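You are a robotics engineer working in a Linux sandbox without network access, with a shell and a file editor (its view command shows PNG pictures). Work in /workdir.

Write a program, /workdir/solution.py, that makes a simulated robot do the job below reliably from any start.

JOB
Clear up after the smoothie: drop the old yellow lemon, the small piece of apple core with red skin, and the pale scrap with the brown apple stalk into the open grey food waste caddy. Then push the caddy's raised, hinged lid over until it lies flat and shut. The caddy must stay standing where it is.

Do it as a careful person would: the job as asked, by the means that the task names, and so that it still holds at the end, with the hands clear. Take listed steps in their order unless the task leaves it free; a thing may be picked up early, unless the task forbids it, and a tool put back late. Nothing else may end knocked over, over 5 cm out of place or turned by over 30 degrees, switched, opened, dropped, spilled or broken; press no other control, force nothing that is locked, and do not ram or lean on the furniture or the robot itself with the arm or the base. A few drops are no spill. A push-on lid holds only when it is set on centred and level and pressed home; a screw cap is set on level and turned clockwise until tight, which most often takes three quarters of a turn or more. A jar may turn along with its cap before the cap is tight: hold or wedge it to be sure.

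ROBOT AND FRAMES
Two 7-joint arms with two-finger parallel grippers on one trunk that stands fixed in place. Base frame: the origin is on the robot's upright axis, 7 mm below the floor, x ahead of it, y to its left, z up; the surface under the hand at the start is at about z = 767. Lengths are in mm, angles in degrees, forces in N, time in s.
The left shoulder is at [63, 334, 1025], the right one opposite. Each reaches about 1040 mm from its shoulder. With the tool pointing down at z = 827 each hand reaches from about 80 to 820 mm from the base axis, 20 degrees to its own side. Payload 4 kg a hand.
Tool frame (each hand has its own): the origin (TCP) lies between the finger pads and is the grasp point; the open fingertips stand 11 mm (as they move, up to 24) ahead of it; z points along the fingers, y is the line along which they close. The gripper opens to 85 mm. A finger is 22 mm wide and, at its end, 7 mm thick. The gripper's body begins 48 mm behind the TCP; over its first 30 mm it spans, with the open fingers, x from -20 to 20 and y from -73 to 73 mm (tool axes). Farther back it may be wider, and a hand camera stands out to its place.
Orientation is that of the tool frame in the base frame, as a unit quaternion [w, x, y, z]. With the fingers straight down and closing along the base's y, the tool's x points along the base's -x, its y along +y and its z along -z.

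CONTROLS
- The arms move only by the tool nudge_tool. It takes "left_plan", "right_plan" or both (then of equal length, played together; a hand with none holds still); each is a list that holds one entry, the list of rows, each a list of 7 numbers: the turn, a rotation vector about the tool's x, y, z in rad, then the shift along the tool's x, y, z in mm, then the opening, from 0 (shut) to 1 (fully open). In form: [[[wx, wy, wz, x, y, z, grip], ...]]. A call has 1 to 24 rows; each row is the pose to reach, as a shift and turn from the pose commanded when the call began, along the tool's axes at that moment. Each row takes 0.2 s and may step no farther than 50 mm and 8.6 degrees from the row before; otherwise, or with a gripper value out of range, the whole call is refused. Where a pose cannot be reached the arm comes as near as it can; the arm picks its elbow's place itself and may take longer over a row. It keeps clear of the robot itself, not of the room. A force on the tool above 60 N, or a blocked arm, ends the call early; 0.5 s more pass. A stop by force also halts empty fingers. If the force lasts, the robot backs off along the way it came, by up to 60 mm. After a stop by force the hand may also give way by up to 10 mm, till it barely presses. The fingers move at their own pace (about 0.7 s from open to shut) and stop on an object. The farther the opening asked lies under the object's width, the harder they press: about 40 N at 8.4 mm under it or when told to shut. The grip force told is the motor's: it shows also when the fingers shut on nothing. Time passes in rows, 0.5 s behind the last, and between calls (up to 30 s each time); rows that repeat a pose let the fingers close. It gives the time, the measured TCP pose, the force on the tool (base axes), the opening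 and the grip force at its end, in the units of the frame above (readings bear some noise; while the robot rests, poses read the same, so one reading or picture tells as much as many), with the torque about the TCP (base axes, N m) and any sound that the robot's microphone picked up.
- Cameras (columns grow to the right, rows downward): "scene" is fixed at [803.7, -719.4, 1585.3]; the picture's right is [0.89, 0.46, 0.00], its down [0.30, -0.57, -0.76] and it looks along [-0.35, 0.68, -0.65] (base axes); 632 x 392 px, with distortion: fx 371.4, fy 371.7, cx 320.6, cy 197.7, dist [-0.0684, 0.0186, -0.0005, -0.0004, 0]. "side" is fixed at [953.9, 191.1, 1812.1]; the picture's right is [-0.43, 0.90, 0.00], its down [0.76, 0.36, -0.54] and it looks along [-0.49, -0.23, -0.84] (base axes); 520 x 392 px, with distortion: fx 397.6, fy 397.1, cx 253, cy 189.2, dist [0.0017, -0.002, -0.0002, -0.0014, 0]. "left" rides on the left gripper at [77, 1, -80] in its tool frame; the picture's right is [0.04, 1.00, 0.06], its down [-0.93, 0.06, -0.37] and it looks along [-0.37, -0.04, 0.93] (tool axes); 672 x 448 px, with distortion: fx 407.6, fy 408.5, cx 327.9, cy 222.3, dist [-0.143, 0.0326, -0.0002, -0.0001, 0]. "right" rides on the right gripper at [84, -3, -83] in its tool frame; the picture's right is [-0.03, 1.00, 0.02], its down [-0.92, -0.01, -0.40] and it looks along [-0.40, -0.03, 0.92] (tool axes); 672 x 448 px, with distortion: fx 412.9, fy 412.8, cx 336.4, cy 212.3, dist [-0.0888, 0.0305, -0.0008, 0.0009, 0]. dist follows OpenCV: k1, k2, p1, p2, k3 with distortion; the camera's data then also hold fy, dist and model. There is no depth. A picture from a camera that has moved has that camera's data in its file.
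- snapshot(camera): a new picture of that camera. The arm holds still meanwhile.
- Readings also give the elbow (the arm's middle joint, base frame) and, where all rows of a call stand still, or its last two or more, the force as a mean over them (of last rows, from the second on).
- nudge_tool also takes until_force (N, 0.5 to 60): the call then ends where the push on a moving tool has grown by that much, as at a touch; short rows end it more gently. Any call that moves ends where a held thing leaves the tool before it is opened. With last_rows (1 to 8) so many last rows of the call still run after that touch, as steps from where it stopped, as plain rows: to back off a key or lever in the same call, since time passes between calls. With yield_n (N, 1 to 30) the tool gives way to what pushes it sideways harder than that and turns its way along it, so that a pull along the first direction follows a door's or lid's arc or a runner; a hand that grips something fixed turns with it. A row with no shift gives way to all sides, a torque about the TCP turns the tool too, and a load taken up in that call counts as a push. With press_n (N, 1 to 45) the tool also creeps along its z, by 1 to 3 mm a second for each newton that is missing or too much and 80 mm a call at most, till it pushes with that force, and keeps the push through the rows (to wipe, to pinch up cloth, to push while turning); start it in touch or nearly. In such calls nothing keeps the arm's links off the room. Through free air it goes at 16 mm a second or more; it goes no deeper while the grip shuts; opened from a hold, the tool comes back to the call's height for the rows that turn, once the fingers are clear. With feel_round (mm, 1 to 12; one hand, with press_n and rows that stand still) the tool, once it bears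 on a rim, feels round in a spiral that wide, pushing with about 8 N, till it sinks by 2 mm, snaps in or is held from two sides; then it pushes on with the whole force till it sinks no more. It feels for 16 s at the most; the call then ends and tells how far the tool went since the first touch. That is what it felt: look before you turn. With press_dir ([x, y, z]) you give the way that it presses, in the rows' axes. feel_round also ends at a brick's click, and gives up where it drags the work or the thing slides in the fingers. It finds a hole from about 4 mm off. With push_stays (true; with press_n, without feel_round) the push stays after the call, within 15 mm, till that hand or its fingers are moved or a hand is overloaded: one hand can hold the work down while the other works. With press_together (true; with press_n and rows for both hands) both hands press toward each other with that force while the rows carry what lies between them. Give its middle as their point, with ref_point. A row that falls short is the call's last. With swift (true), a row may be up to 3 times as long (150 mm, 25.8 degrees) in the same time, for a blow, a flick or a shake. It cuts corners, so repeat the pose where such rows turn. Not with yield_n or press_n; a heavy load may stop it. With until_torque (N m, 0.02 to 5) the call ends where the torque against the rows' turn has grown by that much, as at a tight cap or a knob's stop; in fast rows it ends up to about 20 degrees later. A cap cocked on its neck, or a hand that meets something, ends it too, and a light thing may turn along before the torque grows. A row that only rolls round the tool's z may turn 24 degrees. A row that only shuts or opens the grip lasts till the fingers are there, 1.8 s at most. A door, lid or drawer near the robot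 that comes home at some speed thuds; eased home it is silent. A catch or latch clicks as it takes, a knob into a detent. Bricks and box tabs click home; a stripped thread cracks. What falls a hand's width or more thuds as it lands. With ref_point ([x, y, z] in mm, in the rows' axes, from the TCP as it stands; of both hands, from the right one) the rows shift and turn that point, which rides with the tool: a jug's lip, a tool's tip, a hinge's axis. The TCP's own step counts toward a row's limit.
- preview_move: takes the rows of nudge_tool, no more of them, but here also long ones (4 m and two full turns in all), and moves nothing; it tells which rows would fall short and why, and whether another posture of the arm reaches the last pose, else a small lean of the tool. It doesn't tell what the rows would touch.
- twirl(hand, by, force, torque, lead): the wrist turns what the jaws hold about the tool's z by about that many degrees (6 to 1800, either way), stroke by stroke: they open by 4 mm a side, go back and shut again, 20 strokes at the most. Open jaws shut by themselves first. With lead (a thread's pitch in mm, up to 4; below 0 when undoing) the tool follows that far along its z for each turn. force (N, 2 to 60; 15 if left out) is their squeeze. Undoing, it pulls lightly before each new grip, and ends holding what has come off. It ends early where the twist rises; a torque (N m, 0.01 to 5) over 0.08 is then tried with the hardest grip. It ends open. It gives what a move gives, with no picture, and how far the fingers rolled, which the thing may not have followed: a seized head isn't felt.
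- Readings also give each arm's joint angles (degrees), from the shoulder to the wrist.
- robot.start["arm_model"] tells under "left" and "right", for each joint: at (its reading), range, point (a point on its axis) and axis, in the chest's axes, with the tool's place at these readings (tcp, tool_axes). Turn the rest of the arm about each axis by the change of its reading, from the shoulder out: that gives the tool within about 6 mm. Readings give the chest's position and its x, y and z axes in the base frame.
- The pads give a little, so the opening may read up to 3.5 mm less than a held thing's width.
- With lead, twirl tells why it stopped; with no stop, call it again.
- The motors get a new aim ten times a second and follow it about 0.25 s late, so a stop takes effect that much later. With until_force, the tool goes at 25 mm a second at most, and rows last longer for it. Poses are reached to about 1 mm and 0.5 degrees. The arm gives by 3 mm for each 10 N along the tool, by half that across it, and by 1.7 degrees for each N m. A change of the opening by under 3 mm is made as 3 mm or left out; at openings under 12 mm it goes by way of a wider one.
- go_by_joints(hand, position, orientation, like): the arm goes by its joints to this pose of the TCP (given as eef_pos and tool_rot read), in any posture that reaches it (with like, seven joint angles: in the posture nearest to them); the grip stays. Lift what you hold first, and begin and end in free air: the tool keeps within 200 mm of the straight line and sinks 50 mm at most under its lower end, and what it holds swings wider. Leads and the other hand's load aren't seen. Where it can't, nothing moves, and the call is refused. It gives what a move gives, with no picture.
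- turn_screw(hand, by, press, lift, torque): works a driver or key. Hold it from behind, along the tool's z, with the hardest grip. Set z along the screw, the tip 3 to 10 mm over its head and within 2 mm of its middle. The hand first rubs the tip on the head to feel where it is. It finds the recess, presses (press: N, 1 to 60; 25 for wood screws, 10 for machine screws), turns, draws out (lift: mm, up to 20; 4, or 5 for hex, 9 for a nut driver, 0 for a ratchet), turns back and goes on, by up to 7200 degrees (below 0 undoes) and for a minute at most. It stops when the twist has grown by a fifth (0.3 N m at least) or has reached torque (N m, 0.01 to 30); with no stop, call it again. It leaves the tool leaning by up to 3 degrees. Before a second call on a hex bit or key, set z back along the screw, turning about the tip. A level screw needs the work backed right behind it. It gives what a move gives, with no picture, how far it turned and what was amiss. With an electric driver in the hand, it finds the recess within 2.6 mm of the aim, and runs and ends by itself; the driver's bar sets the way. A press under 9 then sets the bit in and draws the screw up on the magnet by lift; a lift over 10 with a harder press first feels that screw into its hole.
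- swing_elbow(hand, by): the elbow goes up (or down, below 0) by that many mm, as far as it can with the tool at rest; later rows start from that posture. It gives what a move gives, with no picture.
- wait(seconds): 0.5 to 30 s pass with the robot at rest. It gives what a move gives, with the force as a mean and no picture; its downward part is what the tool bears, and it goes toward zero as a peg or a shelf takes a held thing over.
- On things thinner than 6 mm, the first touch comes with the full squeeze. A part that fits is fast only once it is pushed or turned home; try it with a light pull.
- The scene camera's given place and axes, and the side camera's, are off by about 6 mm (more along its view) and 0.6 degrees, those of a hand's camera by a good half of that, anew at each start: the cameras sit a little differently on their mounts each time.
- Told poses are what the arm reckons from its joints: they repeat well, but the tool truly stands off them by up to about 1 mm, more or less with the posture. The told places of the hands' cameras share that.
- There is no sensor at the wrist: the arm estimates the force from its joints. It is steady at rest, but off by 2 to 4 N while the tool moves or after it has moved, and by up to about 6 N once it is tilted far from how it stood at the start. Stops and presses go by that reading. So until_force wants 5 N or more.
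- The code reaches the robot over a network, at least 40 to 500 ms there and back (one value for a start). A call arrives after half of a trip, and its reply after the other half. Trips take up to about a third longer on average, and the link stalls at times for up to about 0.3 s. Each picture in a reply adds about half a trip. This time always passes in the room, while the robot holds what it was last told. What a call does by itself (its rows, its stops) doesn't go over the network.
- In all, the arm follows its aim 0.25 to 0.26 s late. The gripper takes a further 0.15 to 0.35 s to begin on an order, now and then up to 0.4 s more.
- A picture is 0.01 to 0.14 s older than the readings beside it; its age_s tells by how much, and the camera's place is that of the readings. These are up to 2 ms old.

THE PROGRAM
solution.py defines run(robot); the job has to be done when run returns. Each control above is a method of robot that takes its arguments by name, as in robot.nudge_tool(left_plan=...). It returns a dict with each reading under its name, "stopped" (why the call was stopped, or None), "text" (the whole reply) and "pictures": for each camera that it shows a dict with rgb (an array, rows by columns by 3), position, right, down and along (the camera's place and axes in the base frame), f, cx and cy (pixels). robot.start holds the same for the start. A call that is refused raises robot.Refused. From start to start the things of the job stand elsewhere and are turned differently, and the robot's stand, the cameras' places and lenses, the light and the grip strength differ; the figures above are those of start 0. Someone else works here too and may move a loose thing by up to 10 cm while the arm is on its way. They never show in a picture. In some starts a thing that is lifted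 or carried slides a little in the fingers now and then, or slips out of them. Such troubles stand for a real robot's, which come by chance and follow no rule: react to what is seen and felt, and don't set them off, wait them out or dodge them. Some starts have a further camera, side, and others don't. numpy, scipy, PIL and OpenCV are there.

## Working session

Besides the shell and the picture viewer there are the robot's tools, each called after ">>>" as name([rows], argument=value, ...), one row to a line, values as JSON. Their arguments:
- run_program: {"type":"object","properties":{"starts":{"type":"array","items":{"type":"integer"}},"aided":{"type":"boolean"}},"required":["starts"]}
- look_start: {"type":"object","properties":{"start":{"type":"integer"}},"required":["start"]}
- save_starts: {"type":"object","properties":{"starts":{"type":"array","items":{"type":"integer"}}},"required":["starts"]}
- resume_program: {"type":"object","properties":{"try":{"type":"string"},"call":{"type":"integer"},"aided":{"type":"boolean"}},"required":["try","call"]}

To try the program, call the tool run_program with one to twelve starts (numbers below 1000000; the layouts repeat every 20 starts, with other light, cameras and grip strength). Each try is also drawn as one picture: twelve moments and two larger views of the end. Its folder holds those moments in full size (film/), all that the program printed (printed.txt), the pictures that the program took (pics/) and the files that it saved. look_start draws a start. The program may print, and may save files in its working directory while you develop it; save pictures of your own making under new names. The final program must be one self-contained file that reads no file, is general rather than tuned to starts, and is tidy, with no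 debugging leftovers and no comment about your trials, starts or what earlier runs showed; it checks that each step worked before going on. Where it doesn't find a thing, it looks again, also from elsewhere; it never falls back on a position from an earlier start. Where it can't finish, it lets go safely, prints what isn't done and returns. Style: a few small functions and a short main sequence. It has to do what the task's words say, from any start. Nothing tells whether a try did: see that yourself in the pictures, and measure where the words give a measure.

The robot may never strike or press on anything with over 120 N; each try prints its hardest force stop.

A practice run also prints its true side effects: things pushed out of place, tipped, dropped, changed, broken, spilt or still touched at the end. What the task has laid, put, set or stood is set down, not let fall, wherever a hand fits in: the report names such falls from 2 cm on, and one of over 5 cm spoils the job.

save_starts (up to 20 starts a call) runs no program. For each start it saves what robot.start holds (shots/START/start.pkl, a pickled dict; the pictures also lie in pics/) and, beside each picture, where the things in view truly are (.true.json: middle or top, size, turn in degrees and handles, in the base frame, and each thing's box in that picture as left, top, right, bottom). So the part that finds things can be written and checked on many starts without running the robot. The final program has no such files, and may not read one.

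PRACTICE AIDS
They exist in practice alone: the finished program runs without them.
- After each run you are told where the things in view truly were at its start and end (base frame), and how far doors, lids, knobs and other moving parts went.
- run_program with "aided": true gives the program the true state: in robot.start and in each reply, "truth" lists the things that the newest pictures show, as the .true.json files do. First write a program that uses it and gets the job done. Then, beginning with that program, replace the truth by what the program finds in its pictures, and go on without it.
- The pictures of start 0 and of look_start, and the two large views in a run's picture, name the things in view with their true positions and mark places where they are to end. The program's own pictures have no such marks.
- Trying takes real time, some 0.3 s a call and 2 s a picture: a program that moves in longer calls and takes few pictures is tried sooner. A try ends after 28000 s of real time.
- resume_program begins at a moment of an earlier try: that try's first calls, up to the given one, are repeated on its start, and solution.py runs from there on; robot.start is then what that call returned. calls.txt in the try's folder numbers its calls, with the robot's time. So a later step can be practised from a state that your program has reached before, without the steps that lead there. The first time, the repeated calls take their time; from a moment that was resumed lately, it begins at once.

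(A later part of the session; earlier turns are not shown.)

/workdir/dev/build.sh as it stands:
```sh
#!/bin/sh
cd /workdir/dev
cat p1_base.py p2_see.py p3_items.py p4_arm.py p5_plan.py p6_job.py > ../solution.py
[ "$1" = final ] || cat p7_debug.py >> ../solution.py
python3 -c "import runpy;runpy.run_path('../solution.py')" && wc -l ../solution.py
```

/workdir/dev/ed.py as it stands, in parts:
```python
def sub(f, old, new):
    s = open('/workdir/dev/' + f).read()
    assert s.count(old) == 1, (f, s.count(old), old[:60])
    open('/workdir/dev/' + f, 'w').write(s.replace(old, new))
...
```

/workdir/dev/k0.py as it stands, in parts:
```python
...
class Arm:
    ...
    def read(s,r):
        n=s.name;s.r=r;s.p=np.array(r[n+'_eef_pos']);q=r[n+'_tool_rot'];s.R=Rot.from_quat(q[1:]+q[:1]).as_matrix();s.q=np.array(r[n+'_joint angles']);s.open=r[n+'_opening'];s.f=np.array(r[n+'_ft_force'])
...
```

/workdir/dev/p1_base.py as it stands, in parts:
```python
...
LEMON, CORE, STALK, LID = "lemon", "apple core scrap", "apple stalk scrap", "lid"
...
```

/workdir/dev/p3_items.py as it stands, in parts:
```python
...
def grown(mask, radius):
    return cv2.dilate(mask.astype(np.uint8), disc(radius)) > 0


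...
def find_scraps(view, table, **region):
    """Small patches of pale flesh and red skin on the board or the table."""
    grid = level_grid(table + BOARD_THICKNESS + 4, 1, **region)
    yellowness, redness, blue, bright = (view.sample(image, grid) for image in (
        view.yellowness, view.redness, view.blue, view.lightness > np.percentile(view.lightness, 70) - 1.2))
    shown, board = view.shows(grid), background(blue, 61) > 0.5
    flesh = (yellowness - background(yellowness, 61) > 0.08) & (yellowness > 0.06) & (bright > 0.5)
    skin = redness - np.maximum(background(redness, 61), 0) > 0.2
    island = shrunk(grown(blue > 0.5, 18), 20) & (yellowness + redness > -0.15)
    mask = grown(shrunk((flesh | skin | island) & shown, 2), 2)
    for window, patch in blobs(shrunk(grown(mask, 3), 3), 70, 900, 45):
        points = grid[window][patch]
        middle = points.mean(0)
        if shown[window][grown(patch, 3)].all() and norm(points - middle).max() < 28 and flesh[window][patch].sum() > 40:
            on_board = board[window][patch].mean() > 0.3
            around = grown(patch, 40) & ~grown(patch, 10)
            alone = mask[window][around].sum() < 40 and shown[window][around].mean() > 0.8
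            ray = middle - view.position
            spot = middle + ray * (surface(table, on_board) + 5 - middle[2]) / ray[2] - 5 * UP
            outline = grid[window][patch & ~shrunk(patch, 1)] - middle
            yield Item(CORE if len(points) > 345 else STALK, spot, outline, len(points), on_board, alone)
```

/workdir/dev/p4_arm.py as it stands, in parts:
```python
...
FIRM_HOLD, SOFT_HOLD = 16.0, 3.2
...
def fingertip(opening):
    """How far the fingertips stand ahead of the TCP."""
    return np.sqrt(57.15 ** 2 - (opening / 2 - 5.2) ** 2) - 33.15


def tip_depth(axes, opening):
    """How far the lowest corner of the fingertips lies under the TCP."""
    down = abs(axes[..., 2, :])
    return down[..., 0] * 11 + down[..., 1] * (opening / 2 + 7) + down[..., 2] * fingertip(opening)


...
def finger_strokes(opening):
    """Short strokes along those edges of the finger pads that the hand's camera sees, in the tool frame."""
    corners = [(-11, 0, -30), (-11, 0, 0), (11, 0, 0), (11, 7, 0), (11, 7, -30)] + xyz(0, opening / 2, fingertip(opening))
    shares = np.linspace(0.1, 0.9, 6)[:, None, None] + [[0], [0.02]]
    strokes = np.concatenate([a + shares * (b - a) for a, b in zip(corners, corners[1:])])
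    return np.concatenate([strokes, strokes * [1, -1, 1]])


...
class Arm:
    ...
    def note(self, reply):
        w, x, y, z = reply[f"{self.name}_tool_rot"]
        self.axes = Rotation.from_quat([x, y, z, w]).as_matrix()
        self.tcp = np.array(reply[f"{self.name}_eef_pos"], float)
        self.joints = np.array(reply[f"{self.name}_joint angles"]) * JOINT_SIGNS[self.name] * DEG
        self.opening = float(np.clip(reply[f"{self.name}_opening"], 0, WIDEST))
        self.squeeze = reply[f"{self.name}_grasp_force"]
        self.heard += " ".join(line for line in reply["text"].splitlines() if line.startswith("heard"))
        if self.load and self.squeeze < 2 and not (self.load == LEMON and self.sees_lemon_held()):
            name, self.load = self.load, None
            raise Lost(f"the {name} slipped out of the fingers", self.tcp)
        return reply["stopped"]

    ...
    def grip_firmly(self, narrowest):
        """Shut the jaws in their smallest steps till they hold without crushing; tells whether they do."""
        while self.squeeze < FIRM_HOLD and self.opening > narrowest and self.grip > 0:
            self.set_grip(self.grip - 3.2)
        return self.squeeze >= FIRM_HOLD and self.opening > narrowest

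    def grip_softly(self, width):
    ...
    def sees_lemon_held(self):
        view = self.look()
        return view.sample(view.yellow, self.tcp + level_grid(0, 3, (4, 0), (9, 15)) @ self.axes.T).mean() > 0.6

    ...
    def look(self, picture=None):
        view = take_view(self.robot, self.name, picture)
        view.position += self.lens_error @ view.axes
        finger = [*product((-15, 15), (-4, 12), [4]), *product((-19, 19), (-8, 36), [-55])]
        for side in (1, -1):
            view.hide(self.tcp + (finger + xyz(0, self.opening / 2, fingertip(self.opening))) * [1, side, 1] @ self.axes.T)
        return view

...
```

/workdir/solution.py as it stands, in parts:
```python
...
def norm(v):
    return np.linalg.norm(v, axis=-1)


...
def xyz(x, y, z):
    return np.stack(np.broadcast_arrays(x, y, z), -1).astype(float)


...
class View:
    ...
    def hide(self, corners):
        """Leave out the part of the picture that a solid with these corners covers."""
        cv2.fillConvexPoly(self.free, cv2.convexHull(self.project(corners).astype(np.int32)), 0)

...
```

```bash
cd /workdir/dev && cat p6_job.py; cat p7_debug.py
```

```text
# ---------------------------------------------------------------- moving and looking around

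ATTEMPTS = 8
NARROWEST = {CORE: 13.0, STALK: 4.5}


def move_to(scene, arm, joints):
    here, there = (arm.balls(q, hand_balls(WIDEST))[0] for q in (arm.joints, joints))
    if norm(there - here).max() > 20:
        for posture in plan_route(scene, arm, joints):
            arm.swing_to(posture)


def approach(scene, arm, reach, purpose):
    """Bring the tool to the beginning of a planned stroke."""
    if reach is None:
        raise Trouble(f"the {arm.name} arm has no way to {purpose}")
    move_to(scene, arm, reach.joints)
    arm.go(reach.begin, reach.axes)
    return reach


def release(arm):
    opening, arm.load = max(release_opening(arm.load), arm.opening + 14), None
    arm.set_grip(opening)


def withdraw(scene):
    """Draw both hands back to where they wait, open. What one still holds is first lowered onto what is under it."""
    for arm in sorted(scene.arms, key=lambda a: a.tcp[2]):
        if arm.load:
            start = arm.tcp
            with suppress(Lost):
                arm.slide(xyz(*start[:2], scene.table), until_force=6)
            release(arm)
            arm.slide(start)
        if arm.tcp[2] < scene.table + 70:
            arm.set_grip(max(arm.grip, 45))
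            arm.slide(arm.tcp + 50 * unit(UP - arm.axes[:, 2]))
        move_to(scene, arm, arm.lookouts[-1])
        if arm.grip < WIDEST:
            arm.set_grip(WIDEST)


def touch(scene, points, purpose):
    """Lower the shut fingers of a hand till they touch at one of the points; gives that arm and its stroke."""
    reaches = {arm: plan_touch(scene, arm, points) for arm in scene.arms}
    arm = min(reaches, key=lambda a: cost_of(reaches[a]))
    arm.set_grip(0)
    reach = approach(scene, arm, reaches[arm], purpose)
    arm.go(reach.end)
    if not arm.slide(reach.end - 52 * UP, step=2, until_force=6):
        raise Trouble(f"the fingers met nothing as they tried to {purpose}")
    return arm, reach


def tour(scene, arm):
    """The arm's views from all its lookouts."""
    views = []
    for lookout in arm.lookouts:
        move_to(scene, arm, lookout)
        views.append(arm.look())
    return views


def aim_at(scene, spot):
    """Bring a hand's camera over the spot; gives that arm, or None if neither gets there."""
    looks = {arm: plan_look(scene, arm, spot) for arm in scene.arms}
    arm = min(looks, key=lambda a: cost_of(looks[a]))
    with suppress(Trouble):
        approach(scene, arm, looks[arm], "look")
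        return arm


def items_in(scene, view, **region):
    """The items that a view shows outside the caddy and the cup."""
    finders = (find_lemons, find_scraps) if view.on_hand else (find_lemons,)
    return [item for find in finders for item in find(view, scene.table, **region) if not scene.caddy.holds(item.spot)
            and in_sight(view, item.spot + item.outline, scene.distance).mean() > 0.7]


def note_items(scene, views, lost_at):
    """Keep the sightings that most views bear out. Off the board, a scrap counts only near where one was lost."""
    found = [item for view in views for item in items_in(scene, view)]
    groups = [[i for i in found if norm(i.spot - item.spot) < 15 and (i.name == LEMON) == (item.name == LEMON)]
              for item in found]
    kept = []
    for group in sorted(groups, key=lambda g: -sum(1 + 2 * i.on_board for i in g)):
        item = sorted(group, key=lambda i: i.area)[len(group) // 2]
        stray = lost_at is not None and norm((item.spot - lost_at)[:2]) < 400 and sum(i.alone for i in group) > 1
        sure = stray or item.name == LEMON or any(i.on_board for i in group)
        if sure and all(norm(item.spot - k.spot) > 22 for k in kept):
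            kept.append(item)
    wanted = [name for name in (CORE, STALK) if name in scene.undone]
    scraps = [item for item in kept if item.name != LEMON]
    scraps = sorted(scraps[:len(wanted)] + [i for i in scraps[len(wanted):2] if i.on_board], key=lambda i: -i.area)
    names = (CORE, STALK) if len(scraps) == 2 else wanted if len(wanted) == 1 else [i.name for i in scraps]
    scene.items = {name: replace(item, name=name) for name, item in zip(names, scraps)}
    scene.items.update((LEMON, item) for item in kept[::-1] if item.name == LEMON)


def take_stock(scene, views=None, lost_at=None):
    """Find board, cup, caddy and items in the given views, or else in new ones from all lookouts."""
    views = (views or [view for arm in scene.arms for view in tour(scene, arm)]) + [take_view(scene.robot, "scene")]
    score, caddy = fit_caddy(views, rim_candidates(views, scene.table) + [scene.caddy] * bool(scene.caddy))
    if score < 100:
        raise Trouble("the open caddy is not seen")
    scene.caddy, scene.cup, scene.board = caddy, find_cup(views, scene.table), find_board(views, scene.table)
    note_items(scene, views, lost_at)


def feel_table(scene):
    """Get the table's height exactly, by touching a near, bare spot of the board."""
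    spots = scene.bare_spots()
    arm, reach = touch(scene, spots[np.argsort(spots[:, 0])[:400:7]], "feel the board")
    scene.table = scene.caddy.foot[2] = arm.tcp[2] - tip_depth(arm.axes, 0) - BOARD_THICKNESS
    arm.slide(reach.begin)
    withdraw(scene)


def survey(scene):
    """Lift both hands over everything, and find the table and all that stands on it."""
    views = {arm: [arm.look(scene.robot.start["pictures"][arm.name])] for arm in scene.arms}
    for arm in scene.arms:
        arm.slide(xyz(*arm.tcp[:2], max(arm.tcp[2], scene.table + TALLEST + 40)))
    withdraw(scene)
    for arm in scene.arms:
        views[arm] += tour(scene, arm)
        arm.calibrate(views[arm])
    views = sum(views.values(), [])
    scene.table = find_table(views)
    take_stock(scene, views)
    feel_table(scene)
    take_stock(scene, views)


def caddy_has_moved(scene):
    """Whether the caddy fits new pictures, taken from where the cameras are, clearly better at another place."""
    views, old = [arm.look() for arm in scene.arms] + [take_view(scene.robot, "scene")], scene.caddy
    guesses = [replace(old, foot=c.foot, yaw=c.yaw) for c in rim_candidates(views, scene.table)
               if norm(c.foot - old.foot) < 150 and np.cos(c.yaw - old.yaw) > 0.7]
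    return fit_caddy(views, [old, *guesses], resize=False)[0] > 1.18 * refine_caddy(views, old, 2, resize=False)[0]


def approach_caddy(scene, arm, plan, purpose):
    """Go to the beginning of a stroke at the caddy; if the caddy has been moved, find it and plan anew."""
    reach = approach(scene, arm, plan(scene, arm), purpose)
    if caddy_has_moved(scene):
        move_to(scene, arm, arm.lookouts[-1])
        take_stock(scene, tour(scene, scene.other(arm)) + [arm.look()])
        reach = approach(scene, arm, plan(scene, arm), purpose)
    return reach


def sight_near(scene, arm, name, spot):
    """The item as a new picture shows it near the spot, or None."""
    rivals = [i.spot for i in scene.items.values() if i.name != name]
    found = [i for i in items_in(scene, arm.look(), centre=spot[:2], half=(200, 200))
             if (i.name == LEMON) == (name == LEMON) and all(norm(i.spot - rival) > 18 for rival in rivals)
             and (i.on_board or i.alone or norm(i.spot - spot) < 20)]
    return replace(min(found, key=lambda i: norm(i.spot - spot) + 60 * (i.name != name)), name=name) if found else None


def search(scene, name, last_place):
    """Look for an item from all lookouts, then closely round its last place; tells whether it is found."""
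    take_stock(scene, lost_at=last_place)
    for spot in xyz(*last_place[:2], scene.table) + [0 * UP, *heading(np.arange(0, 360, 60) * DEG) * 200]:
        if name not in scene.items and (arm := aim_at(scene, spot)):
            item = sight_near(scene, arm, name, spot)
            scene.items.update({name: item} if item else {})
            withdraw(scene)
    return name in scene.items


# ---------------------------------------------------------------- throwing things away

def line_up(scene, arm, name):
    """Bring the open jaws just over the item, following it if it is moved; gives the grasp."""
    def look_again():
        old = scene.items[name]
        new = sight_near(scene, arm, name, old.spot)
        if new is None:
            raise Lost(f"the {name} is not where it was", old.spot)
        scene.items[name] = new
        return new.spot - old.spot

    shift = None
    for _ in range(ATTEMPTS):
        grasp = approach(scene, arm, plan_grasp(scene, arm, scene.items[name]), f"take the {name}")
        if shift is None or norm(shift) > 20:
            shift = look_again()
            continue
        arm.grip = min(jaw_opening(scene.items[name]) + 10, WIDEST)
        arm.go(grasp.end + (70 if name == LEMON else 40) * unit(grasp.begin - grasp.end))
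        shift = look_again()
        if norm(shift) < 9:
            return replace(grasp, end=grasp.end + shift)
        arm.go(grasp.begin)
    raise Trouble(f"the {name} does not lie still")


def take_hold(scene, arm, name):
    """Bring the fingers down beside the item and shut them on it; gives the grasp as it was made."""
    grasp = line_up(scene, arm, name)
    width = scene.items[name].width(bearing(grasp.axes[:, 0]))
    if name == LEMON:
        arm.slide(grasp.end, grasp.axes, step=5, until_force=8)
        held = norm(arm.tcp - grasp.end) < 5 and arm.grip_softly(width)
    else:
        arm.grip = max(width + 18, 34)
        arm.slide(grasp.end + 18 * UP, grasp.axes, step=5, until_force=8)
        arm.slide(grasp.end - 14 * UP, grasp.axes, step=2, until_force=6)
        if held := norm(arm.tcp - grasp.end) < 12:
            arm.set_grip(width + 5)
            held = arm.grip_firmly(NARROWEST[name])
    if not held:
        arm.set_grip(jaw_opening(scene.items[name]))
        raise Trouble(f"the fingers got no good hold of the {name}")
    arm.load = name
    return replace(grasp, end=arm.tcp)


def lift(arm, grasp):
    """Raise the held item a little, let it settle in the fingers, and raise it further."""
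    arm.slide(grasp.end + 10 * UP, step=2)
    arm.rest(2)
    if arm.load != LEMON:
        arm.grip_firmly(NARROWEST[arm.load])
    arm.go(grasp.end + 0.25 * (grasp.begin - grasp.end), step=8)


def set_down(scene, arm, item, grasp, next_arm):
    reach, laid = plan_set_down(scene, arm, item, grasp, next_arm)
    if not item.on_board:
        move_to(scene, arm, grasp.joints)
    approach(scene, arm, reach, f"set down the {item.name}")
    arm.slide(reach.end - 4 * UP, step=2, until_force=5)
    release(arm)
    scene.items[item.name] = laid


def drop(scene, arm):
    reach = approach_caddy(scene, arm, partial(plan_drop, name=arm.load), "reach into the caddy")
    if arm.slide(reach.end, step=7, until_force=8):
        arm.slide(arm.tcp + 15 * UP)
    scene.items.pop(arm.load, None)
    scene.undone.discard(arm.load)
    release(arm)
    arm.slide(reach.begin)


def carry(scene, name, attempt):
    """Take the item to the caddy or, if it lies awkwardly, to a place from which that is easier."""
    grasps = {arm: cost_of(plan_grasp(scene, arm, scene.items[name])) for arm in scene.arms}
    drops = {arm: cost_of(plan_drop(scene, arm, name)) for arm in scene.arms}
    taker, dropper = min(grasps, key=grasps.get), min(drops, key=drops.get)
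    single = min(scene.arms, key=lambda arm: grasps[arm] + drops[arm])
    direct = grasps[single] + drops[single] < grasps[taker] + drops[dropper] + 2.2 + 1.5 * attempt
    arm = single if direct else taker
    grasp = take_hold(scene, arm, name)
    item = scene.items[name]
    try:
        lift(arm, grasp)
        if direct:
            arm.go(grasp.begin)
            drop(scene, arm)
    finally:
        if arm.load:
            set_down(scene, arm, item, grasp, dropper)


def throw_away(scene, name):
    """Get the item into the caddy, finding and taking it again if it is moved or slips."""
    last_place = scene.board.mean(0)
    for attempt in range(ATTEMPTS):
        if name not in scene.undone:
            return
        if name not in scene.items and not search(scene, name, last_place):
            if scene.caddy.holds(last_place):  # it slipped over the mouth and lies nowhere else
                scene.undone.discard(name)
            return
        try:
            carry(scene, name, attempt)
        except (Trouble, scene.robot.Refused) as trouble:
            print(f"Trying again, as {trouble}.")
            if isinstance(trouble, Lost):
                scene.items.pop(name, None)
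                last_place = trouble.place
        withdraw(scene)


def clear_up(scene):
    """Throw the items away in their order, and look that none is left lying."""
    for _ in range(2):
        for name in (LEMON, CORE, STALK):
            throw_away(scene, name)
        take_stock(scene)
        scene.undone.update(scene.items)
        if not scene.items:
            return


# ---------------------------------------------------------------- the lid

def push_lid(scene):
    """Push the lid over its balance, and see how far it has gone."""
    arm = min(scene.arms, key=lambda a: cost_of(plan_push(scene, a)))
    arm.set_grip(0)
    push = approach_caddy(scene, arm, plan_push, "get behind the lid")
    arm.slide(push.end, step=6, until_force=10)
    arm.slide(push.begin)
    withdraw(scene)
    from_aside = [a.look() for a in scene.arms] + [take_view(scene.robot, "scene")]
    scene.caddy.lid = find_lid((aim_at(scene, scene.caddy.mouth) or arm).look(), from_aside, scene.caddy)
    withdraw(scene)


def press_lid(scene):
    """Press the lowered lid ever harder till its catch clicks, over the caddy's foot so that nothing tips."""
    arm, press = touch(scene, scene.caddy.to_base([Caddy.on_lid(0, 166, 0, 10)]), "press the lid")
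    for force in (10, 16, 24, 33, 45, 45):
        arm.nudge(np.zeros((8, 6)), press_n=force, press_dir=(-UP @ arm.axes).tolist())
        if any("click" in a.heard for a in scene.arms):
            scene.undone.discard(LID)
            break
    arm.slide(press.begin)
    withdraw(scene)


def shut_lid(scene):
    for _ in range(ATTEMPTS // 2):
        if scene.caddy.lid > 12 * DEG:
            push_lid(scene)
        elif LID in scene.undone:
            press_lid(scene)


# ---------------------------------------------------------------- the job

def run(robot):
    scene = Scene(robot, [Arm(robot, "left"), Arm(robot, "right")])
    try:
        survey(scene)
        clear_up(scene)
        shut_lid(scene)
    except (Trouble, robot.Refused) as trouble:
        print(f"Stopped, as {trouble}.")
        with suppress(Trouble, robot.Refused):
            withdraw(scene)
    for name in sorted(scene.undone):
        print("Not done: the lid is not known to be shut." if name == LID else
              f"Not done: the {name} is not known to be in the caddy.")


# ---- development wrapper
import pickle as _pk, time as _time, traceback as _tb, sys as _sys
_run = run
class _Spy:
    def __init__(s, robot):
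        s.r = robot; s.start = robot.start; s.Refused = robot.Refused; s.log = open('log.txt', 'w'); s.pics = []; s.clock = 0; s.last = robot.start
    def __getattr__(s, n):
        def call(**k):
            f = _sys._getframe(1); st = []; sc = None
            while f and f.f_code.co_name != 'run': st.append(f.f_code.co_name); sc = f.f_locals.get('scene', sc); f = f.f_back
            st = '>'.join(x for x in st[::-1] if x not in ('nudge', 'throw_away', 'take_view', 'swing_to', 'slide', 'clear_up', 'carry', 'shut_lid', 'look', 'look_again'))
            try: r = getattr(s.r, n)(**k)
            except s.r.Refused as e: print(s.clock, st, 'REFUSED', e, file=s.log); raise
            tr = {t['name']: t for t in r.get('truth', [])}
            if n == 'snapshot':
                s.pics.append(dict(cam=k['camera'], pic=r['pictures'][k['camera']], where=st, truth=tr, read={a: b for a, b in s.last.items() if a not in ('pictures', 'truth')},
                    scene=sc and dict(table=sc.table, cup=sc.cup, caddy=sc.caddy and dict(vars(sc.caddy)), items={a: dict(vars(b)) for a, b in sc.items.items()})))
                print('   pic', len(s.pics) - 1, k['camera'], st, {a[-10:]: tr[a]['centre'] for a in (LEMON, CORE, STALK) if a in tr}, file=s.log)
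            else:
                h = k.get('hand') or ('left' if 'left_plan' in k else 'right'); s.clock = r['clock']; s.last = r
                ex = [l[:90] for l in r['text'].split('\n') if not l.startswith(('left_', 'right_', 'chest', 'clock')) and 'joints allow' not in l]
                dq = '' if 'like' not in k else 'dq%.0f' % abs(np.array(k['like']) - r[h + '_joint angles']).max()
                print('%.0f' % s.clock, h[0], st, np.round(r[h + '_eef_pos'], 1).tolist(), dq, 'f', np.round(r[h + '_ft_force']).astype(int).tolist(), 'o', r[h + '_opening'], r[h + '_grasp_force'], *ex, file=s.log)
            s.log.flush()
            return r
        return call
def _wrap(name, show):
    fn = globals()[name]
    def w(*a, **k):
        r = fn(*a, **k); print('   #', name, show(r, *a), file=_spy.log); return r
    w.__code__ = w.__code__.replace(co_name='nudge'); globals()[name] = w
def _it(sc): return {n[-10:]: (i.spot.round().tolist(), int(i.area)) for n, i in sc.items.items()}
def _cd(c): return c.foot.round(1).tolist(), round(c.yaw / DEG), round(float(c.scale), 3)
def _re(r, sc, arm, *a): return arm.name, r and ('%.2f' % r.cost, 'tilt', round(np.arccos(-r.axes[2, 2] * .99999) / DEG), r.end.round().tolist(), (r.joints / DEG).round().astype(int).tolist())
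_wrap('take_stock', lambda r, sc, *a: (sc.table, sc.cup.tolist(), _cd(sc.caddy), _it(sc)))
_wrap('feel_table', lambda r, sc: sc.table)
_wrap('find_table', lambda r, *a: r)
_wrap('fit_caddy', lambda r, *a: (round(float(r[0])), _cd(r[1])))
_wrap('sight_near', lambda r, *a: r and (r.name[-10:], r.spot.round(1).tolist(), int(r.area), 'axis', round(r.axis / DEG), 'w %.1f' % r.width(r.axis)))
_wrap('find_lid', lambda r, *a: round(r / DEG, 1))
_wrap('plan_set_down', lambda r, *a: _re(r[0], *a))
for _n in ('plan_grasp', 'plan_drop', 'plan_push', 'plan_touch'): _wrap(_n, _re)
def run(robot):
    global _spy
    _spy = _Spy(robot); t = _time.time()
    try: _run(_spy)
    except Exception: print(_tb.format_exc()[-900:])
    _pk.dump((robot.start, _spy.pics), open('views.pkl', 'wb'))
    print('clock %.0f real %.0f cpu %.0f pics %d' % (_spy.clock, _time.time() - t, _time.process_time(), len(_spy.pics)))
```

```bash
cd /workdir/dev && cat lg; ./lg 033_start199 360 640 210 | grep -v move_to | cut -c1-230 | head -150
```

```text
#!/bin/sh
# lg rundir from to
sed 's/{.*}//; s/the commanded pose.*//; s/the force on the tool changed by as much as was asked/touch/' /workdir/runs/$1/log.txt | sed -n "${2:-1},${3:-9999}p" | cut -c1-${4:-170}
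579 l take_hold>line_up>approach>go [841.5, 199.2, 904.9]  f [-1, 0, -2] o 85.3 0.0
   pic 41 left take_hold>line_up>sight_near>sight_near 
   # sight_near ('talk scrap', [859.6, 185.1, 756.7], 240, 'axis', -37, 'w 11.0')
   # plan_grasp ('left', ('0.41', 'tilt', 21, [860.0, 185.0, 783.0], [-6, 64, 0, 29, -10, 68, 29]))
580 l take_hold>line_up>approach>go [841.0, 197.3, 905.9]  f [-1, -3, -1] o 85.3 0.0
581 l take_hold>line_up>go [853.7, 188.1, 823.4]  f [-2, -1, -1] o 65.9 0.1
   pic 42 left take_hold>line_up>sight_near>sight_near 
   # sight_near ('talk scrap', [859.7, 185.3, 756.7], 228, 'axis', -35, 'w 10.4')
583 l take_hold [859.9, 185.2, 800.9]  f [-2, -1, -3] o 33.8 0.1
586 l take_hold [860.1, 185.5, 782.4]  f [-3, -1, -1] o 33.8 0.1 stopped in row 12 (left hand): touch; the 
588 l take_hold>set_grip [860.1, 185.5, 783.5]  f [-1, -2, 1] o 15.1 0.2
589 l take_hold>grip_firmly>set_grip [860.4, 186.2, 783.4]  f [0, -1, 0] o 11.9 0.1
591 l take_hold>grip_firmly>set_grip [859.7, 185.3, 783.4]  f [-2, -1, 2] o 9.7 8.3
592 l take_hold>grip_firmly>set_grip [859.7, 185.3, 783.4]  f [-1, -1, 1] o 9.7 16.1
594 l lift [860.3, 186.1, 792.7]  f [-2, -1, -2] o 9.7 15.2
596 l lift>rest [860.4, 186.0, 792.5]  f [-2, -1, -2] o 9.7 14.8
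597 l lift>grip_firmly>set_grip [860.3, 186.0, 792.5]  f [-2, -1, -2] o 9.7 15.5
598 l lift>grip_firmly>set_grip [860.4, 186.0, 792.5]  f [-2, -1, -2] o 9.7 15.3
600 l lift>go [854.5, 188.3, 814.0]  f [-2, -2, -1] o 9.7 15.1
601 l go [840.7, 197.1, 905.1]  f [-2, -2, 0] o 9.7 15.2
   # plan_drop ('left', ('2.07', 'tilt', 24, [612.0, -239.0, 935.0], [-46, 58, 0, 22, 0, 76, 154]))
614 l drop>approach_caddy>approach>go [612.0, -237.8, 1020.2]  f [-2, -1, -1] o 9.7 15.1
616 l drop>approach_caddy>caddy_has_moved>set_grip [612.0, -237.7, 1020.3]  f [-2, -1, -1] o 29.5 0.0 heard: thud
629 l withdraw>set_grip [400.2, 540.4, 1340.3]  f [-2, -4, -2] o 85.3 0.1
   pic 43 left search>take_stock>tour 
   pic 44 left search>take_stock>tour 
   pic 45 left search>take_stock>tour 
   pic 46 right search>take_stock>tour 
   pic 47 right search>take_stock>tour 
   pic 48 right search>take_stock>tour 
   pic 49 scene search>take_stock 
   # fit_caddy (428, ([622.1, -234.7, 749.7], 386, 0.992))
   # take_stock (np.float64(749.68023866374), [770.0, 526.0, 749.68023866374], ([622.1, -234.7, 749.7], 386, 0.992), )
685 r search>aim_at>approach>go [610.0, -261.5, 977.0]  f [0, 0, -1] o 85.3 0.0
   pic 50 right search>sight_near>sight_near 
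   # sight_near None
699 r search>aim_at>approach>go [781.3, -369.9, 935.9]  f [0, 2, -2] o 85.3 0.1
   pic 51 right search>sight_near>sight_near 
   # sight_near None
716 l search>aim_at>approach>go [687.6, -18.4, 979.9]  f [-1, -2, 0] o 85.3 0.1
   pic 52 left search>sight_near>sight_near 
   # sight_near None
732 r search>aim_at>approach>go [526.8, -105.8, 974.1]  f [0, 0, 0] o 85.3 0.1
   pic 53 right search>sight_near>sight_near 
   # sight_near None
746 r search>aim_at>approach>go [416.5, -280.8, 974.3]  f [0, 0, 0] o 85.3 0.0
   pic 54 right search>sight_near>sight_near 
   # sight_near None
758 r search>aim_at>approach>go [504.5, -454.4, 972.8]  f [-1, 1, 1] o 85.3 0.1
   pic 55 right search>sight_near>sight_near 
   # sight_near None
768 r search>aim_at>approach>go [694.3, -450.8, 974.7]  f [-1, 0, 0] o 85.3 0.1
   pic 56 right search>sight_near>sight_near 
   # sight_near None
   pic 57 left take_stock>tour 
   pic 58 left take_stock>tour 
   pic 59 left take_stock>tour 
   pic 60 right take_stock>tour 
   pic 61 right take_stock>tour 
   pic 62 right take_stock>tour 
   pic 63 scene take_stock 
   # fit_caddy (428, ([622.1, -234.7, 749.7], 26, 0.991))
   # take_stock (np.float64(749.68023866374), [770.0, 530.0, 749.68023866374], ([622.1, -234.7, 749.7], 26, 0.991), )
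   # plan_push ('left', ('1.09', 'tilt', 49, [614.0, -164.0, 1092.0], [-19, 52, 0, 31, -42, 70, 141]))
   # plan_push ('right', ('1.21', 'tilt', 28, [631.0, -220.0, 1097.0], [23, 46, 0, 29, -22, 87, -5]))
824 l push_lid>set_grip [400.1, 539.6, 1339.8]  f [-4, -4, -2] o 0.0 19.4
   # plan_push ('left', ('1.09', 'tilt', 49, [614.0, -164.0, 1092.0], [-19, 52, 0, 31, -42, 70, 141]))
833 l push_lid>approach_caddy>approach>go [731.1, -108.3, 1113.6]  f [-6, -2, 0] o 0.0 19.7
   pic 64 left push_lid>approach_caddy>caddy_has_moved>caddy_has_moved 
   pic 65 right push_lid>approach_caddy>caddy_has_moved>caddy_has_moved 
   pic 66 scene push_lid>approach_caddy>caddy_has_moved>caddy_has_moved 
   # fit_caddy (118, ([619.0, -233.8, 749.7], 386, 0.991))
840 l push_lid [613.5, -164.5, 1092.7]  f [-3, -2, -3] o 0.0 19.8
842 l push_lid [731.7, -108.0, 1114.1]  f [-4, -3, -2] o 0.0 19.9
851 l push_lid>withdraw>set_grip [399.9, 540.4, 1340.0]  f [-1, -3, 0] o 85.3 0.1
   pic 67 left push_lid 
   pic 68 right push_lid 
   pic 69 scene push_lid 
858 r push_lid>aim_at>approach>go [615.0, -277.6, 1160.1]  f [0, 1, -2] o 85.3 0.1
   pic 70 right push_lid 
   # find_lid 0.0
   # plan_touch ('left', ('1.16', 'tilt', 28, [557.0, -264.0, 1008.0], [-48, 50, 0, 28, -6, 74, 12]))
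   # plan_touch ('right', ('0.22', 'tilt', 0, [558.0, -265.0, 1005.0], [7, 27, 0, 66, 0, 88, -93]))
865 r press_lid>touch>set_grip [400.0, -540.4, 1339.4]  f [1, 3, -2] o 0.0 19.2
872 r press_lid>touch>approach>go [557.6, -266.0, 1079.8]  f [0, 0, 0] o 0.0 19.2
874 r press_lid>touch>go [558.3, -265.4, 1005.2]  f [0, 0, 1] o 0.0 19.1
878 r press_lid>touch [558.3, -265.7, 975.9]  f [-1, 0, 1] o 0.0 19.5 heard: click stopped in row 16 (right hand): touch; the
880 r press_lid [558.3, -265.4, 971.5]  f [-4, -1, 11] o 0.0 13.6
882 r press_lid [558.5, -264.6, 1074.3]  f [0, 0, -1] o 0.0 19.5
890 r press_lid>withdraw>set_grip [399.9, -540.0, 1339.9]  f [0, 2, -2] o 85.3 0.1
```

```bash
cd /workdir/dev && ./lg 033_start199 1 362 210 | grep -v move_to | grep -n -i -E "grip_firmly|take_hold|plan_grasp|sight_near" | grep -v grip_softly | cut -c1-200 | tail -90
```

```text
152:   # plan_grasp ('left', ('0.19', 'tilt', 0, [688.0, 164.0, 781.0], [-15, 54, 0, 47, 0, 79, 128]))
153:   # plan_grasp ('right', ('1.83', 'tilt', 15, [688.0, 164.0, 783.0], [38, 62, 0, 31, 0, 72, 1]))
156:   # plan_grasp ('left', ('0.19', 'tilt', 0, [688.0, 164.0, 781.0], [-15, 54, 0, 47, 0, 79, 128]))
157:368 l take_hold>line_up>approach>go [687.9, 163.6, 905.3]  f [0, -2, -1] o 85.0 0.0
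158:   pic 28 left take_hold>line_up>sight_near>sight_near 
159:   # sight_near ('core scrap', [690.5, 163.4, 756.7], 441, 'axis', 27, 'w 19.7')
160:   # plan_grasp ('left', ('0.07', 'tilt', 6, [764.0, 207.0, 782.0], [-12, 61, 0, 31, 4, 83, 141]))
161:372 l take_hold>line_up>approach>go [758.2, 203.3, 906.9]  f [-1, -2, -2] o 85.0 0.0
162:   pic 29 left take_hold>line_up>sight_near>sight_near 
163:   # sight_near ('core scrap', [691.8, 164.6, 756.7], 425, 'axis', 29, 'w 20.3')
164:   # plan_grasp ('left', ('0.03', 'tilt', 3, [692.0, 163.0, 781.0], [-14, 58, 0, 39, -2, 86, 137]))
165:376 l take_hold>line_up>approach>go [695.0, 164.3, 905.9]  f [-2, -1, -2] o 85.0 0.1
166:   pic 30 left take_hold>line_up>sight_near>sight_near 
167:   # sight_near ('core scrap', [691.5, 164.3, 756.7], 444, 'axis', 27, 'w 20.3')
168:   # plan_grasp ('left', ('0.01', 'tilt', 3, [692.0, 163.0, 781.0], [-14, 58, 0, 39, -2, 86, 139]))
169:377 l take_hold>line_up>approach>go [694.8, 164.3, 905.1]  f [0, -1, -2] o 85.0 0.1
170:379 l take_hold>line_up>go [693.8, 163.0, 822.1]  f [0, -1, -1] o 65.9 0.1
171:   pic 31 left take_hold>line_up>sight_near>sight_near 
172:   # sight_near ('core scrap', [691.7, 164.1, 756.7], 459, 'axis', 26, 'w 20.7')
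173:381 l take_hold [692.4, 162.4, 799.0]  f [-2, -1, -1] o 38.9 0.0
174:384 l take_hold [691.9, 162.5, 780.0]  f [-1, -1, 1] o 39.2 0.4 stopped in row 13 (left hand): touch; the 
175:385 l take_hold>set_grip [692.1, 162.6, 781.3]  f [-2, 0, 2] o 26.3 0.2
176:387 l take_hold>grip_firmly>set_grip [692.9, 161.3, 781.4]  f [-1, -1, 2] o 22.3 0.1
177:389 l take_hold>grip_firmly>set_grip [692.5, 161.9, 781.5]  f [-2, 0, -1] o 18.7 0.2 stopped in row 2 (left hand): the held thing left the tool; 
178:390 l take_hold>grip_firmly>set_grip [692.4, 161.7, 781.6]  f [-2, 0, -1] o 15.8 0.5
179:391 l take_hold>grip_firmly>set_grip [692.4, 161.9, 781.6]  f [-2, 1, -1] o 13.3 0.2
180:392 l take_hold>grip_firmly>set_grip [692.3, 161.8, 781.9]  f [-2, 0, -1] o 11.5 9.3
181:394 l take_hold>set_grip [692.7, 162.0, 781.7]  f [-3, -1, -1] o 56.5 0.0
185:   # plan_grasp ('left', ('0.19', 'tilt', 0, [692.0, 162.0, 781.0], [-15, 55, 0, 45, 0, 80, 140]))
186:   # plan_grasp ('right', ('2.07', 'tilt', 15, [693.0, 163.0, 783.0], [40, 64, 0, 27, -4, 74, 15]))
189:   # plan_grasp ('left', ('0.19', 'tilt', 0, [692.0, 162.0, 781.0], [-15, 55, 0, 45, 0, 80, 140]))
190:416 l take_hold>line_up>approach>go [692.8, 162.8, 906.6]  f [0, -2, -2] o 85.3 0.0
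191:   pic 32 left take_hold>line_up>sight_near>sight_near 
192:   # sight_near ('core scrap', [693.0, 177.0, 756.7], 439, 'axis', 12, 'w 20.6')
193:   # plan_grasp ('left', ('0.04', 'tilt', 0, [693.0, 178.0, 781.0], [-13, 54, 0, 46, 0, 80, 155]))
194:420 l take_hold>line_up>approach>go [692.6, 178.2, 905.5]  f [-1, -1, 0] o 85.3 0.2
195:422 l take_hold>line_up>go [693.4, 178.3, 820.6]  f [-1, -4, 0] o 66.2 0.0
196:   pic 33 left take_hold>line_up>sight_near>sight_near 
197:   # sight_near ('core scrap', [693.5, 177.2, 756.7], 444, 'axis', 10, 'w 22.0')
198:424 l take_hold [693.4, 178.7, 798.5]  f [-1, 0, 1] o 40.3 0.1
199:427 l take_hold [693.5, 178.5, 779.3]  f [-2, -1, -1] o 40.3 0.1 stopped in row 14 (left hand): touch; the 
200:428 l take_hold>set_grip [693.7, 178.6, 780.6]  f [-4, 1, 1] o 27.4 0.1
201:430 l take_hold>grip_firmly>set_grip [693.9, 177.4, 780.9]  f [-1, -1, 3] o 24.1 0.2
202:432 l take_hold>grip_firmly>set_grip [693.6, 178.1, 781.1]  f [-2, 0, 2] o 21.6 10.7
203:433 l take_hold>grip_firmly>set_grip [693.6, 178.0, 781.1]  f [-2, 0, 2] o 21.6 13.8
204:435 l take_hold>grip_firmly>set_grip [693.6, 177.9, 781.1]  f [-2, 0, 2] o 21.6 22.8
219:   # plan_grasp ('left', ('0.61', 'tilt', 24, [862.0, 185.0, 783.0], [-4, 62, 0, 34, -15, 64, 38]))
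220:   # plan_grasp ('right', ('8.35', 'tilt', 57, [851.0, 183.0, 779.0], [45, 67, 0, 49, -68, 34, 87]))
223:   # plan_grasp ('left', ('0.61', 'tilt', 24, [862.0, 185.0, 783.0], [-4, 62, 0, 34, -15, 64, 38]))
224:485 l take_hold>line_up>approach>go [841.6, 199.9, 905.9]  f [-1, -2, -2] o 85.3 0.1
225:   pic 37 left take_hold>line_up>sight_near>sight_near 
226:   # sight_near ('talk scrap', [860.0, 185.9, 756.7], 228, 'axis', -38, 'w 10.9')
227:   # plan_grasp ('left', ('0.43', 'tilt', 21, [860.0, 186.0, 783.0], [-6, 64, 0, 29, -10, 69, 29]))
228:489 l take_hold>line_up>approach>go [841.5, 197.9, 906.2]  f [-2, -2, -3] o 85.3 0.1
229:491 l take_hold>line_up>go [854.1, 189.7, 823.1]  f [-2, -2, -2] o 66.2 0.0
230:   pic 38 left take_hold>line_up>sight_near>sight_near 
231:   # sight_near ('talk scrap', [860.2, 186.7, 756.7], 228, 'axis', -37, 'w 10.4')
232:492 l take_hold [860.9, 186.5, 801.3]  f [-2, -3, -2] o 34.6 0.0
233:496 l take_hold [860.2, 186.7, 782.5]  f [-3, -1, 0] o 34.6 0.1 stopped in row 13 (left hand): touch; the 
234:497 l take_hold>set_grip [860.4, 186.4, 783.4]  f [-1, -2, 1] o 15.5 0.5
235:499 l take_hold>grip_firmly>set_grip [859.9, 185.8, 783.3]  f [-2, -1, 2] o 13.0 1.1
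236:500 l take_hold>grip_firmly>set_grip [860.3, 186.3, 783.3]  f [-3, -1, 2] o 9.7 7.2
237:502 l take_hold>grip_firmly>set_grip [860.3, 186.9, 783.2]  f [0, -3, 0] o 9.7 15.5
238:502 l take_hold>grip_firmly>set_grip [860.3, 186.9, 783.2]  f [0, -2, 0] o 9.7 15.3
239:503 l take_hold>grip_firmly>set_grip [860.3, 186.9, 783.2]  f [0, -2, 0] o 9.7 15.2
240:505 l take_hold>set_grip [860.5, 186.3, 782.3]  f [-2, -2, -1] o 56.2 0.0
244:   # plan_grasp ('left', ('0.57', 'tilt', 21, [861.0, 187.0, 783.0], [-6, 64, 0, 30, -10, 68, 28]))
245:   # plan_grasp ('right', ('7.83', 'tilt', 60, [847.0, 186.0, 778.0], [47, 69, 0, 47, -73, 39, 95]))
248:   # plan_grasp ('left', ('0.57', 'tilt', 21, [861.0, 187.0, 783.0], [-6, 64, 0, 30, -10, 68, 28]))
249:528 l take_hold>line_up>approach>go [841.5, 198.2, 906.8]  f [-2, -2, -1] o 85.0 0.2
250:   pic 39 left take_hold>line_up>sight_near>sight_near 
251:   # sight_near ('talk scrap', [859.9, 185.9, 756.7], 233, 'axis', -34, 'w 10.9')
252:   # plan_grasp ('left', ('0.38', 'tilt', 21, [860.0, 186.0, 783.0], [-6, 64, 0, 28, -11, 69, 31]))
253:529 l take_hold>line_up>approach>go [841.4, 199.0, 905.8]  f [-3, -2, 0] o 85.0 0.0
254:531 l take_hold>line_up>go [854.0, 189.9, 822.6]  f [-2, -1, 0] o 65.9 0.1
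255:   pic 40 left take_hold>line_up>sight_near>sight_near 
256:   # sight_near ('talk scrap', [859.8, 186.6, 756.7], 228, 'axis', -35, 'w 10.3')
257:532 l take_hold [859.8, 186.0, 800.6]  f [-1, -2, 0] o 33.8 0.0
258:536 l take_hold [860.5, 186.3, 782.3]  f [-2, -2, 3] o 33.8 0.2 stopped in row 13 (left hand): touch; the 
259:537 l take_hold>set_grip [860.3, 185.9, 783.5]  f [-2, -2, 1] o 15.1 0.4
260:539 l take_hold>grip_firmly>set_grip [860.3, 187.1, 783.3]  f [-3, -1, 1] o 12.2 0.1
261:541 l take_hold>grip_firmly>set_grip [859.8, 186.7, 783.4]  f [-4, -2, 2] o 9.7 12.7
262:542 l take_hold>grip_firmly>set_grip [859.8, 186.7, 783.4]  f [-4, -2, 2] o 9.7 12.5
263:548 l take_hold>grip_firmly>set_grip [859.8, 186.7, 783.4]  f [-4, -2, 2] o 9.7 12.0
264:553 l take_hold>grip_firmly>set_grip [859.9, 186.7, 783.4]  f [-4, -2, 2] o 9.7 12.0
265:555 l take_hold>set_grip [860.2, 186.5, 782.0]  f [0, -3, -2] o 56.2 0.2
269:   # plan_grasp ('left', ('0.55', 'tilt', 21, [860.0, 186.0, 783.0], [-6, 64, 0, 28, -11, 70, 31]))
270:   # plan_grasp ('right', ('7.51', 'tilt', 57, [848.0, 186.0, 779.0], [46, 68, 0, 46, -66, 37, 86]))
273:   # plan_grasp ('left', ('0.55', 'tilt', 21, [860.0, 186.0, 783.0], [-6, 64, 0, 28, -11, 70, 31]))
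274:579 l take_hold>line_up>approach>go [841.5, 199.2, 904.9]  f [-1, 0, -2] o 85.3 0.0
```

```bash
cd /workdir/runs && for d in 03[123]_*; do echo $d $(grep -h "touch>set_grip\|push_lid>set_grip" $d/log.txt | sed 's/.* o //' | head -3 | tr '\n' ';'); done
```

```text
031_start101 0.0 69.0;0.0 67.0;
031_start104 0.0 40.7;0.0 55.2;
031_start105 0.0 75.1;0.0 74.0;
031_start106 0.0 37.6;0.0 36.4;
031_start108 0.0 62.7;0.0 63.1;
031_start110 0.0 63.4;0.0 63.0;
032_start102 0.0 65.9;0.0 67.2;0.0 48.5;
032_start103 0.0 64.5;0.0 46.2;0.0 71.2;
032_start107 0.0 30.1;0.0 29.9;0.0 27.8;
032_start109 0.0 47.6;0.0 64.7;0.0 62.4;
032_start111 0.0 30.3;0.0 30.4;0.0 30.2;
032_start113 0.0 71.9;0.0 50.0;0.0 70.0;
032_start114 0.0 52.2;0.0 71.8;0.0 73.2;
032_start115 0.0 26.7;0.0 35.4;0.0 34.9;
032_start116 0.0 58.0;0.0 57.6;0.0 53.4;
032_start117 0.0 49.5;0.0 48.4;0.0 46.6;
032_start118 0.0 64.2;0.0 62.5;0.0 68.3;
032_start152 0.0 61.7;0.0 62.9;0.0 63.6;
033_start120 0.0 28.0;0.0 28.2;0.0 27.9;
033_start121 0.0 37.0;0.0 36.0;0.0 33.2;
033_start123 0.0 39.6;0.0 26.1;0.0 39.8;
033_start127 0.0 53.3;0.0 55.5;0.0 54.6;
033_start135 0.0 22.6;0.0 21.5;0.0 22.2;
033_start199 0.0 18.3;0.0 19.4;0.0 19.2;
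```

```bash
cd /workdir/dev && cat ed.py && awk 'length>120{print FILENAME": "FNR": "length}' p[1-6]_*.py; python3 -m pyflakes --version; python3 -m pycodestyle --version
```

```text
def sub(f, old, new):
    s = open('/workdir/dev/' + f).read()
    assert s.count(old) == 1, (f, s.count(old), old[:60])
    open('/workdir/dev/' + f, 'w').write(s.replace(old, new))
def between(f, start, end, new):
    s = open('/workdir/dev/' + f).read()
    assert s.count(start) == 1, (f, s.count(start), start)
    i = s.index(start); j = s.index(end, i + 1) if end else len(s)
    open('/workdir/dev/' + f, 'w').write(s[:i] + new + s[j:])
p3_items.py: 89: 121
p4_arm.py: 30: 122
p4_arm.py: 188: 123
python3.13: No module named pyflakes
python3.13: No module named pycodestyle
```

```bash
cd /workdir/dev && python3 - <<'E'
from ed import *
sub('p4_arm.py', "        return self.squeeze >= FIRM_HOLD and self.opening > narrowest\n", "        return self.opening > narrowest and self.squeeze > SOFT_HOLD\n")
sub('p3_items.py', """        if shown[window][grown(patch, 3)].all() and norm(points - middle).max() < 28 and flesh[window][patch].sum() > 40:
""", """        whole = shown[window][grown(patch, 3)].all()
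        if whole and norm(points - middle).max() < 28 and flesh[window][patch].sum() > 40:
""")
sub('p4_arm.py', """    corners = [(-11, 0, -30), (-11, 0, 0), (11, 0, 0), (11, 7, 0), (11, 7, -30)] + xyz(0, opening / 2, fingertip(opening))
""", """    corners = pad_tip(opening) + [(-11, 0, -30), (-11, 0, 0), (11, 0, 0), (11, 7, 0), (11, 7, -30)]
""")
sub('p4_arm.py', """def tip_depth(axes, opening):""", """def pad_tip(opening):
    return xyz(0, opening / 2, fingertip(opening))


def tip_depth(axes, opening):""")
sub('p4_arm.py', """        finger = [*product((-15, 15), (-4, 12), [4]), *product((-19, 19), (-8, 36), [-55])]
        for side in (1, -1):
            view.hide(self.tcp + (finger + xyz(0, self.opening / 2, fingertip(self.opening))) * [1, side, 1] @ self.axes.T)
""", """        finger = pad_tip(self.opening) + [*product((-15, 15), (-4, 12), [4]), *product((-19, 19), (-8, 36), [-55])]
        for side in (1, -1):
            view.hide(self.tcp + finger * [1, side, 1] @ self.axes.T)
""")
E
./build.sh final && python3 - <<'E'
import ast,re
s=open('/workdir/solution.py').read()
t=ast.parse(s)
names=[]
for n in ast.walk(t):
    if isinstance(n,(ast.FunctionDef,ast.ClassDef)): names.append(n.name)
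    if isinstance(n,(ast.Import,ast.ImportFrom)): names+= [a.asname or a.name for a in n.names]
for n in t.body:
    if isinstance(n,ast.Assign):
        names+=[x.id for x in ast.walk(n.targets[0]) if isinstance(x,ast.Name)]
for n in set(names):
    if len(re.findall(r'\b'+n+r'\b',s))<2: print('unused',n)
for f in ast.walk(t):
    if isinstance(f,ast.FunctionDef):
        st={x.id for x in ast.walk(f) if isinstance(x,ast.Name) and isinstance(x.ctx,ast.Store)}|{a.arg for a in f.args.args}
        ld={x.id for x in ast.walk(f) if isinstance(x,ast.Name) and isinstance(x.ctx,ast.Load)}
        if st-ld-{'_','self'}: print(f.name,st-ld)
        if f.end_lineno-f.lineno>24: print('long',f.name,f.end_lineno-f.lineno)
print([i for i,l in enumerate(s.split('\n')) if len(l)>120], repr(s[-80:]), s.count('\n\n\n\n'))
print(re.findall(r'.{20}\n+# -----',s))
E
./build.sh
```

```text
1265 ../solution.py
long best_reach 25
long plan_route 34
[] 'ID else\n              f"Not done: the {name} is not known to be in the caddy.")\n' 0
['  self.place = place\n\n\n# -----', 'ius, z - CUP_HEIGHT)\n\n\n# -----', 'and else (5, 3, 3))]\n\n\n# -----', '5) * DEG, key=score)\n\n\n# -----', 's), on_board, alone)\n\n\n# -----', 'pictures"][camera]))\n\n\n# -----', 'urn [*kept[0], goal]\n\n\n# -----', ' name in scene.items\n\n\n# -----', '    press_lid(scene)\n\n\n# -----']
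1316 ../solution.py
```

```bash
cd /workdir/dev && python3 - <<'E'
from ed import *
sub('p4_arm.py', """        if self.load and self.squeeze < 2 and not (self.load == LEMON and self.sees_lemon_held()):
""", """        feels_empty = self.squeeze < 2 or self.opening < 3
        if self.load and feels_empty and not (self.load == LEMON and self.sees_lemon_held()):
""")
E
./build.sh
```

```text
1317 ../solution.py
```

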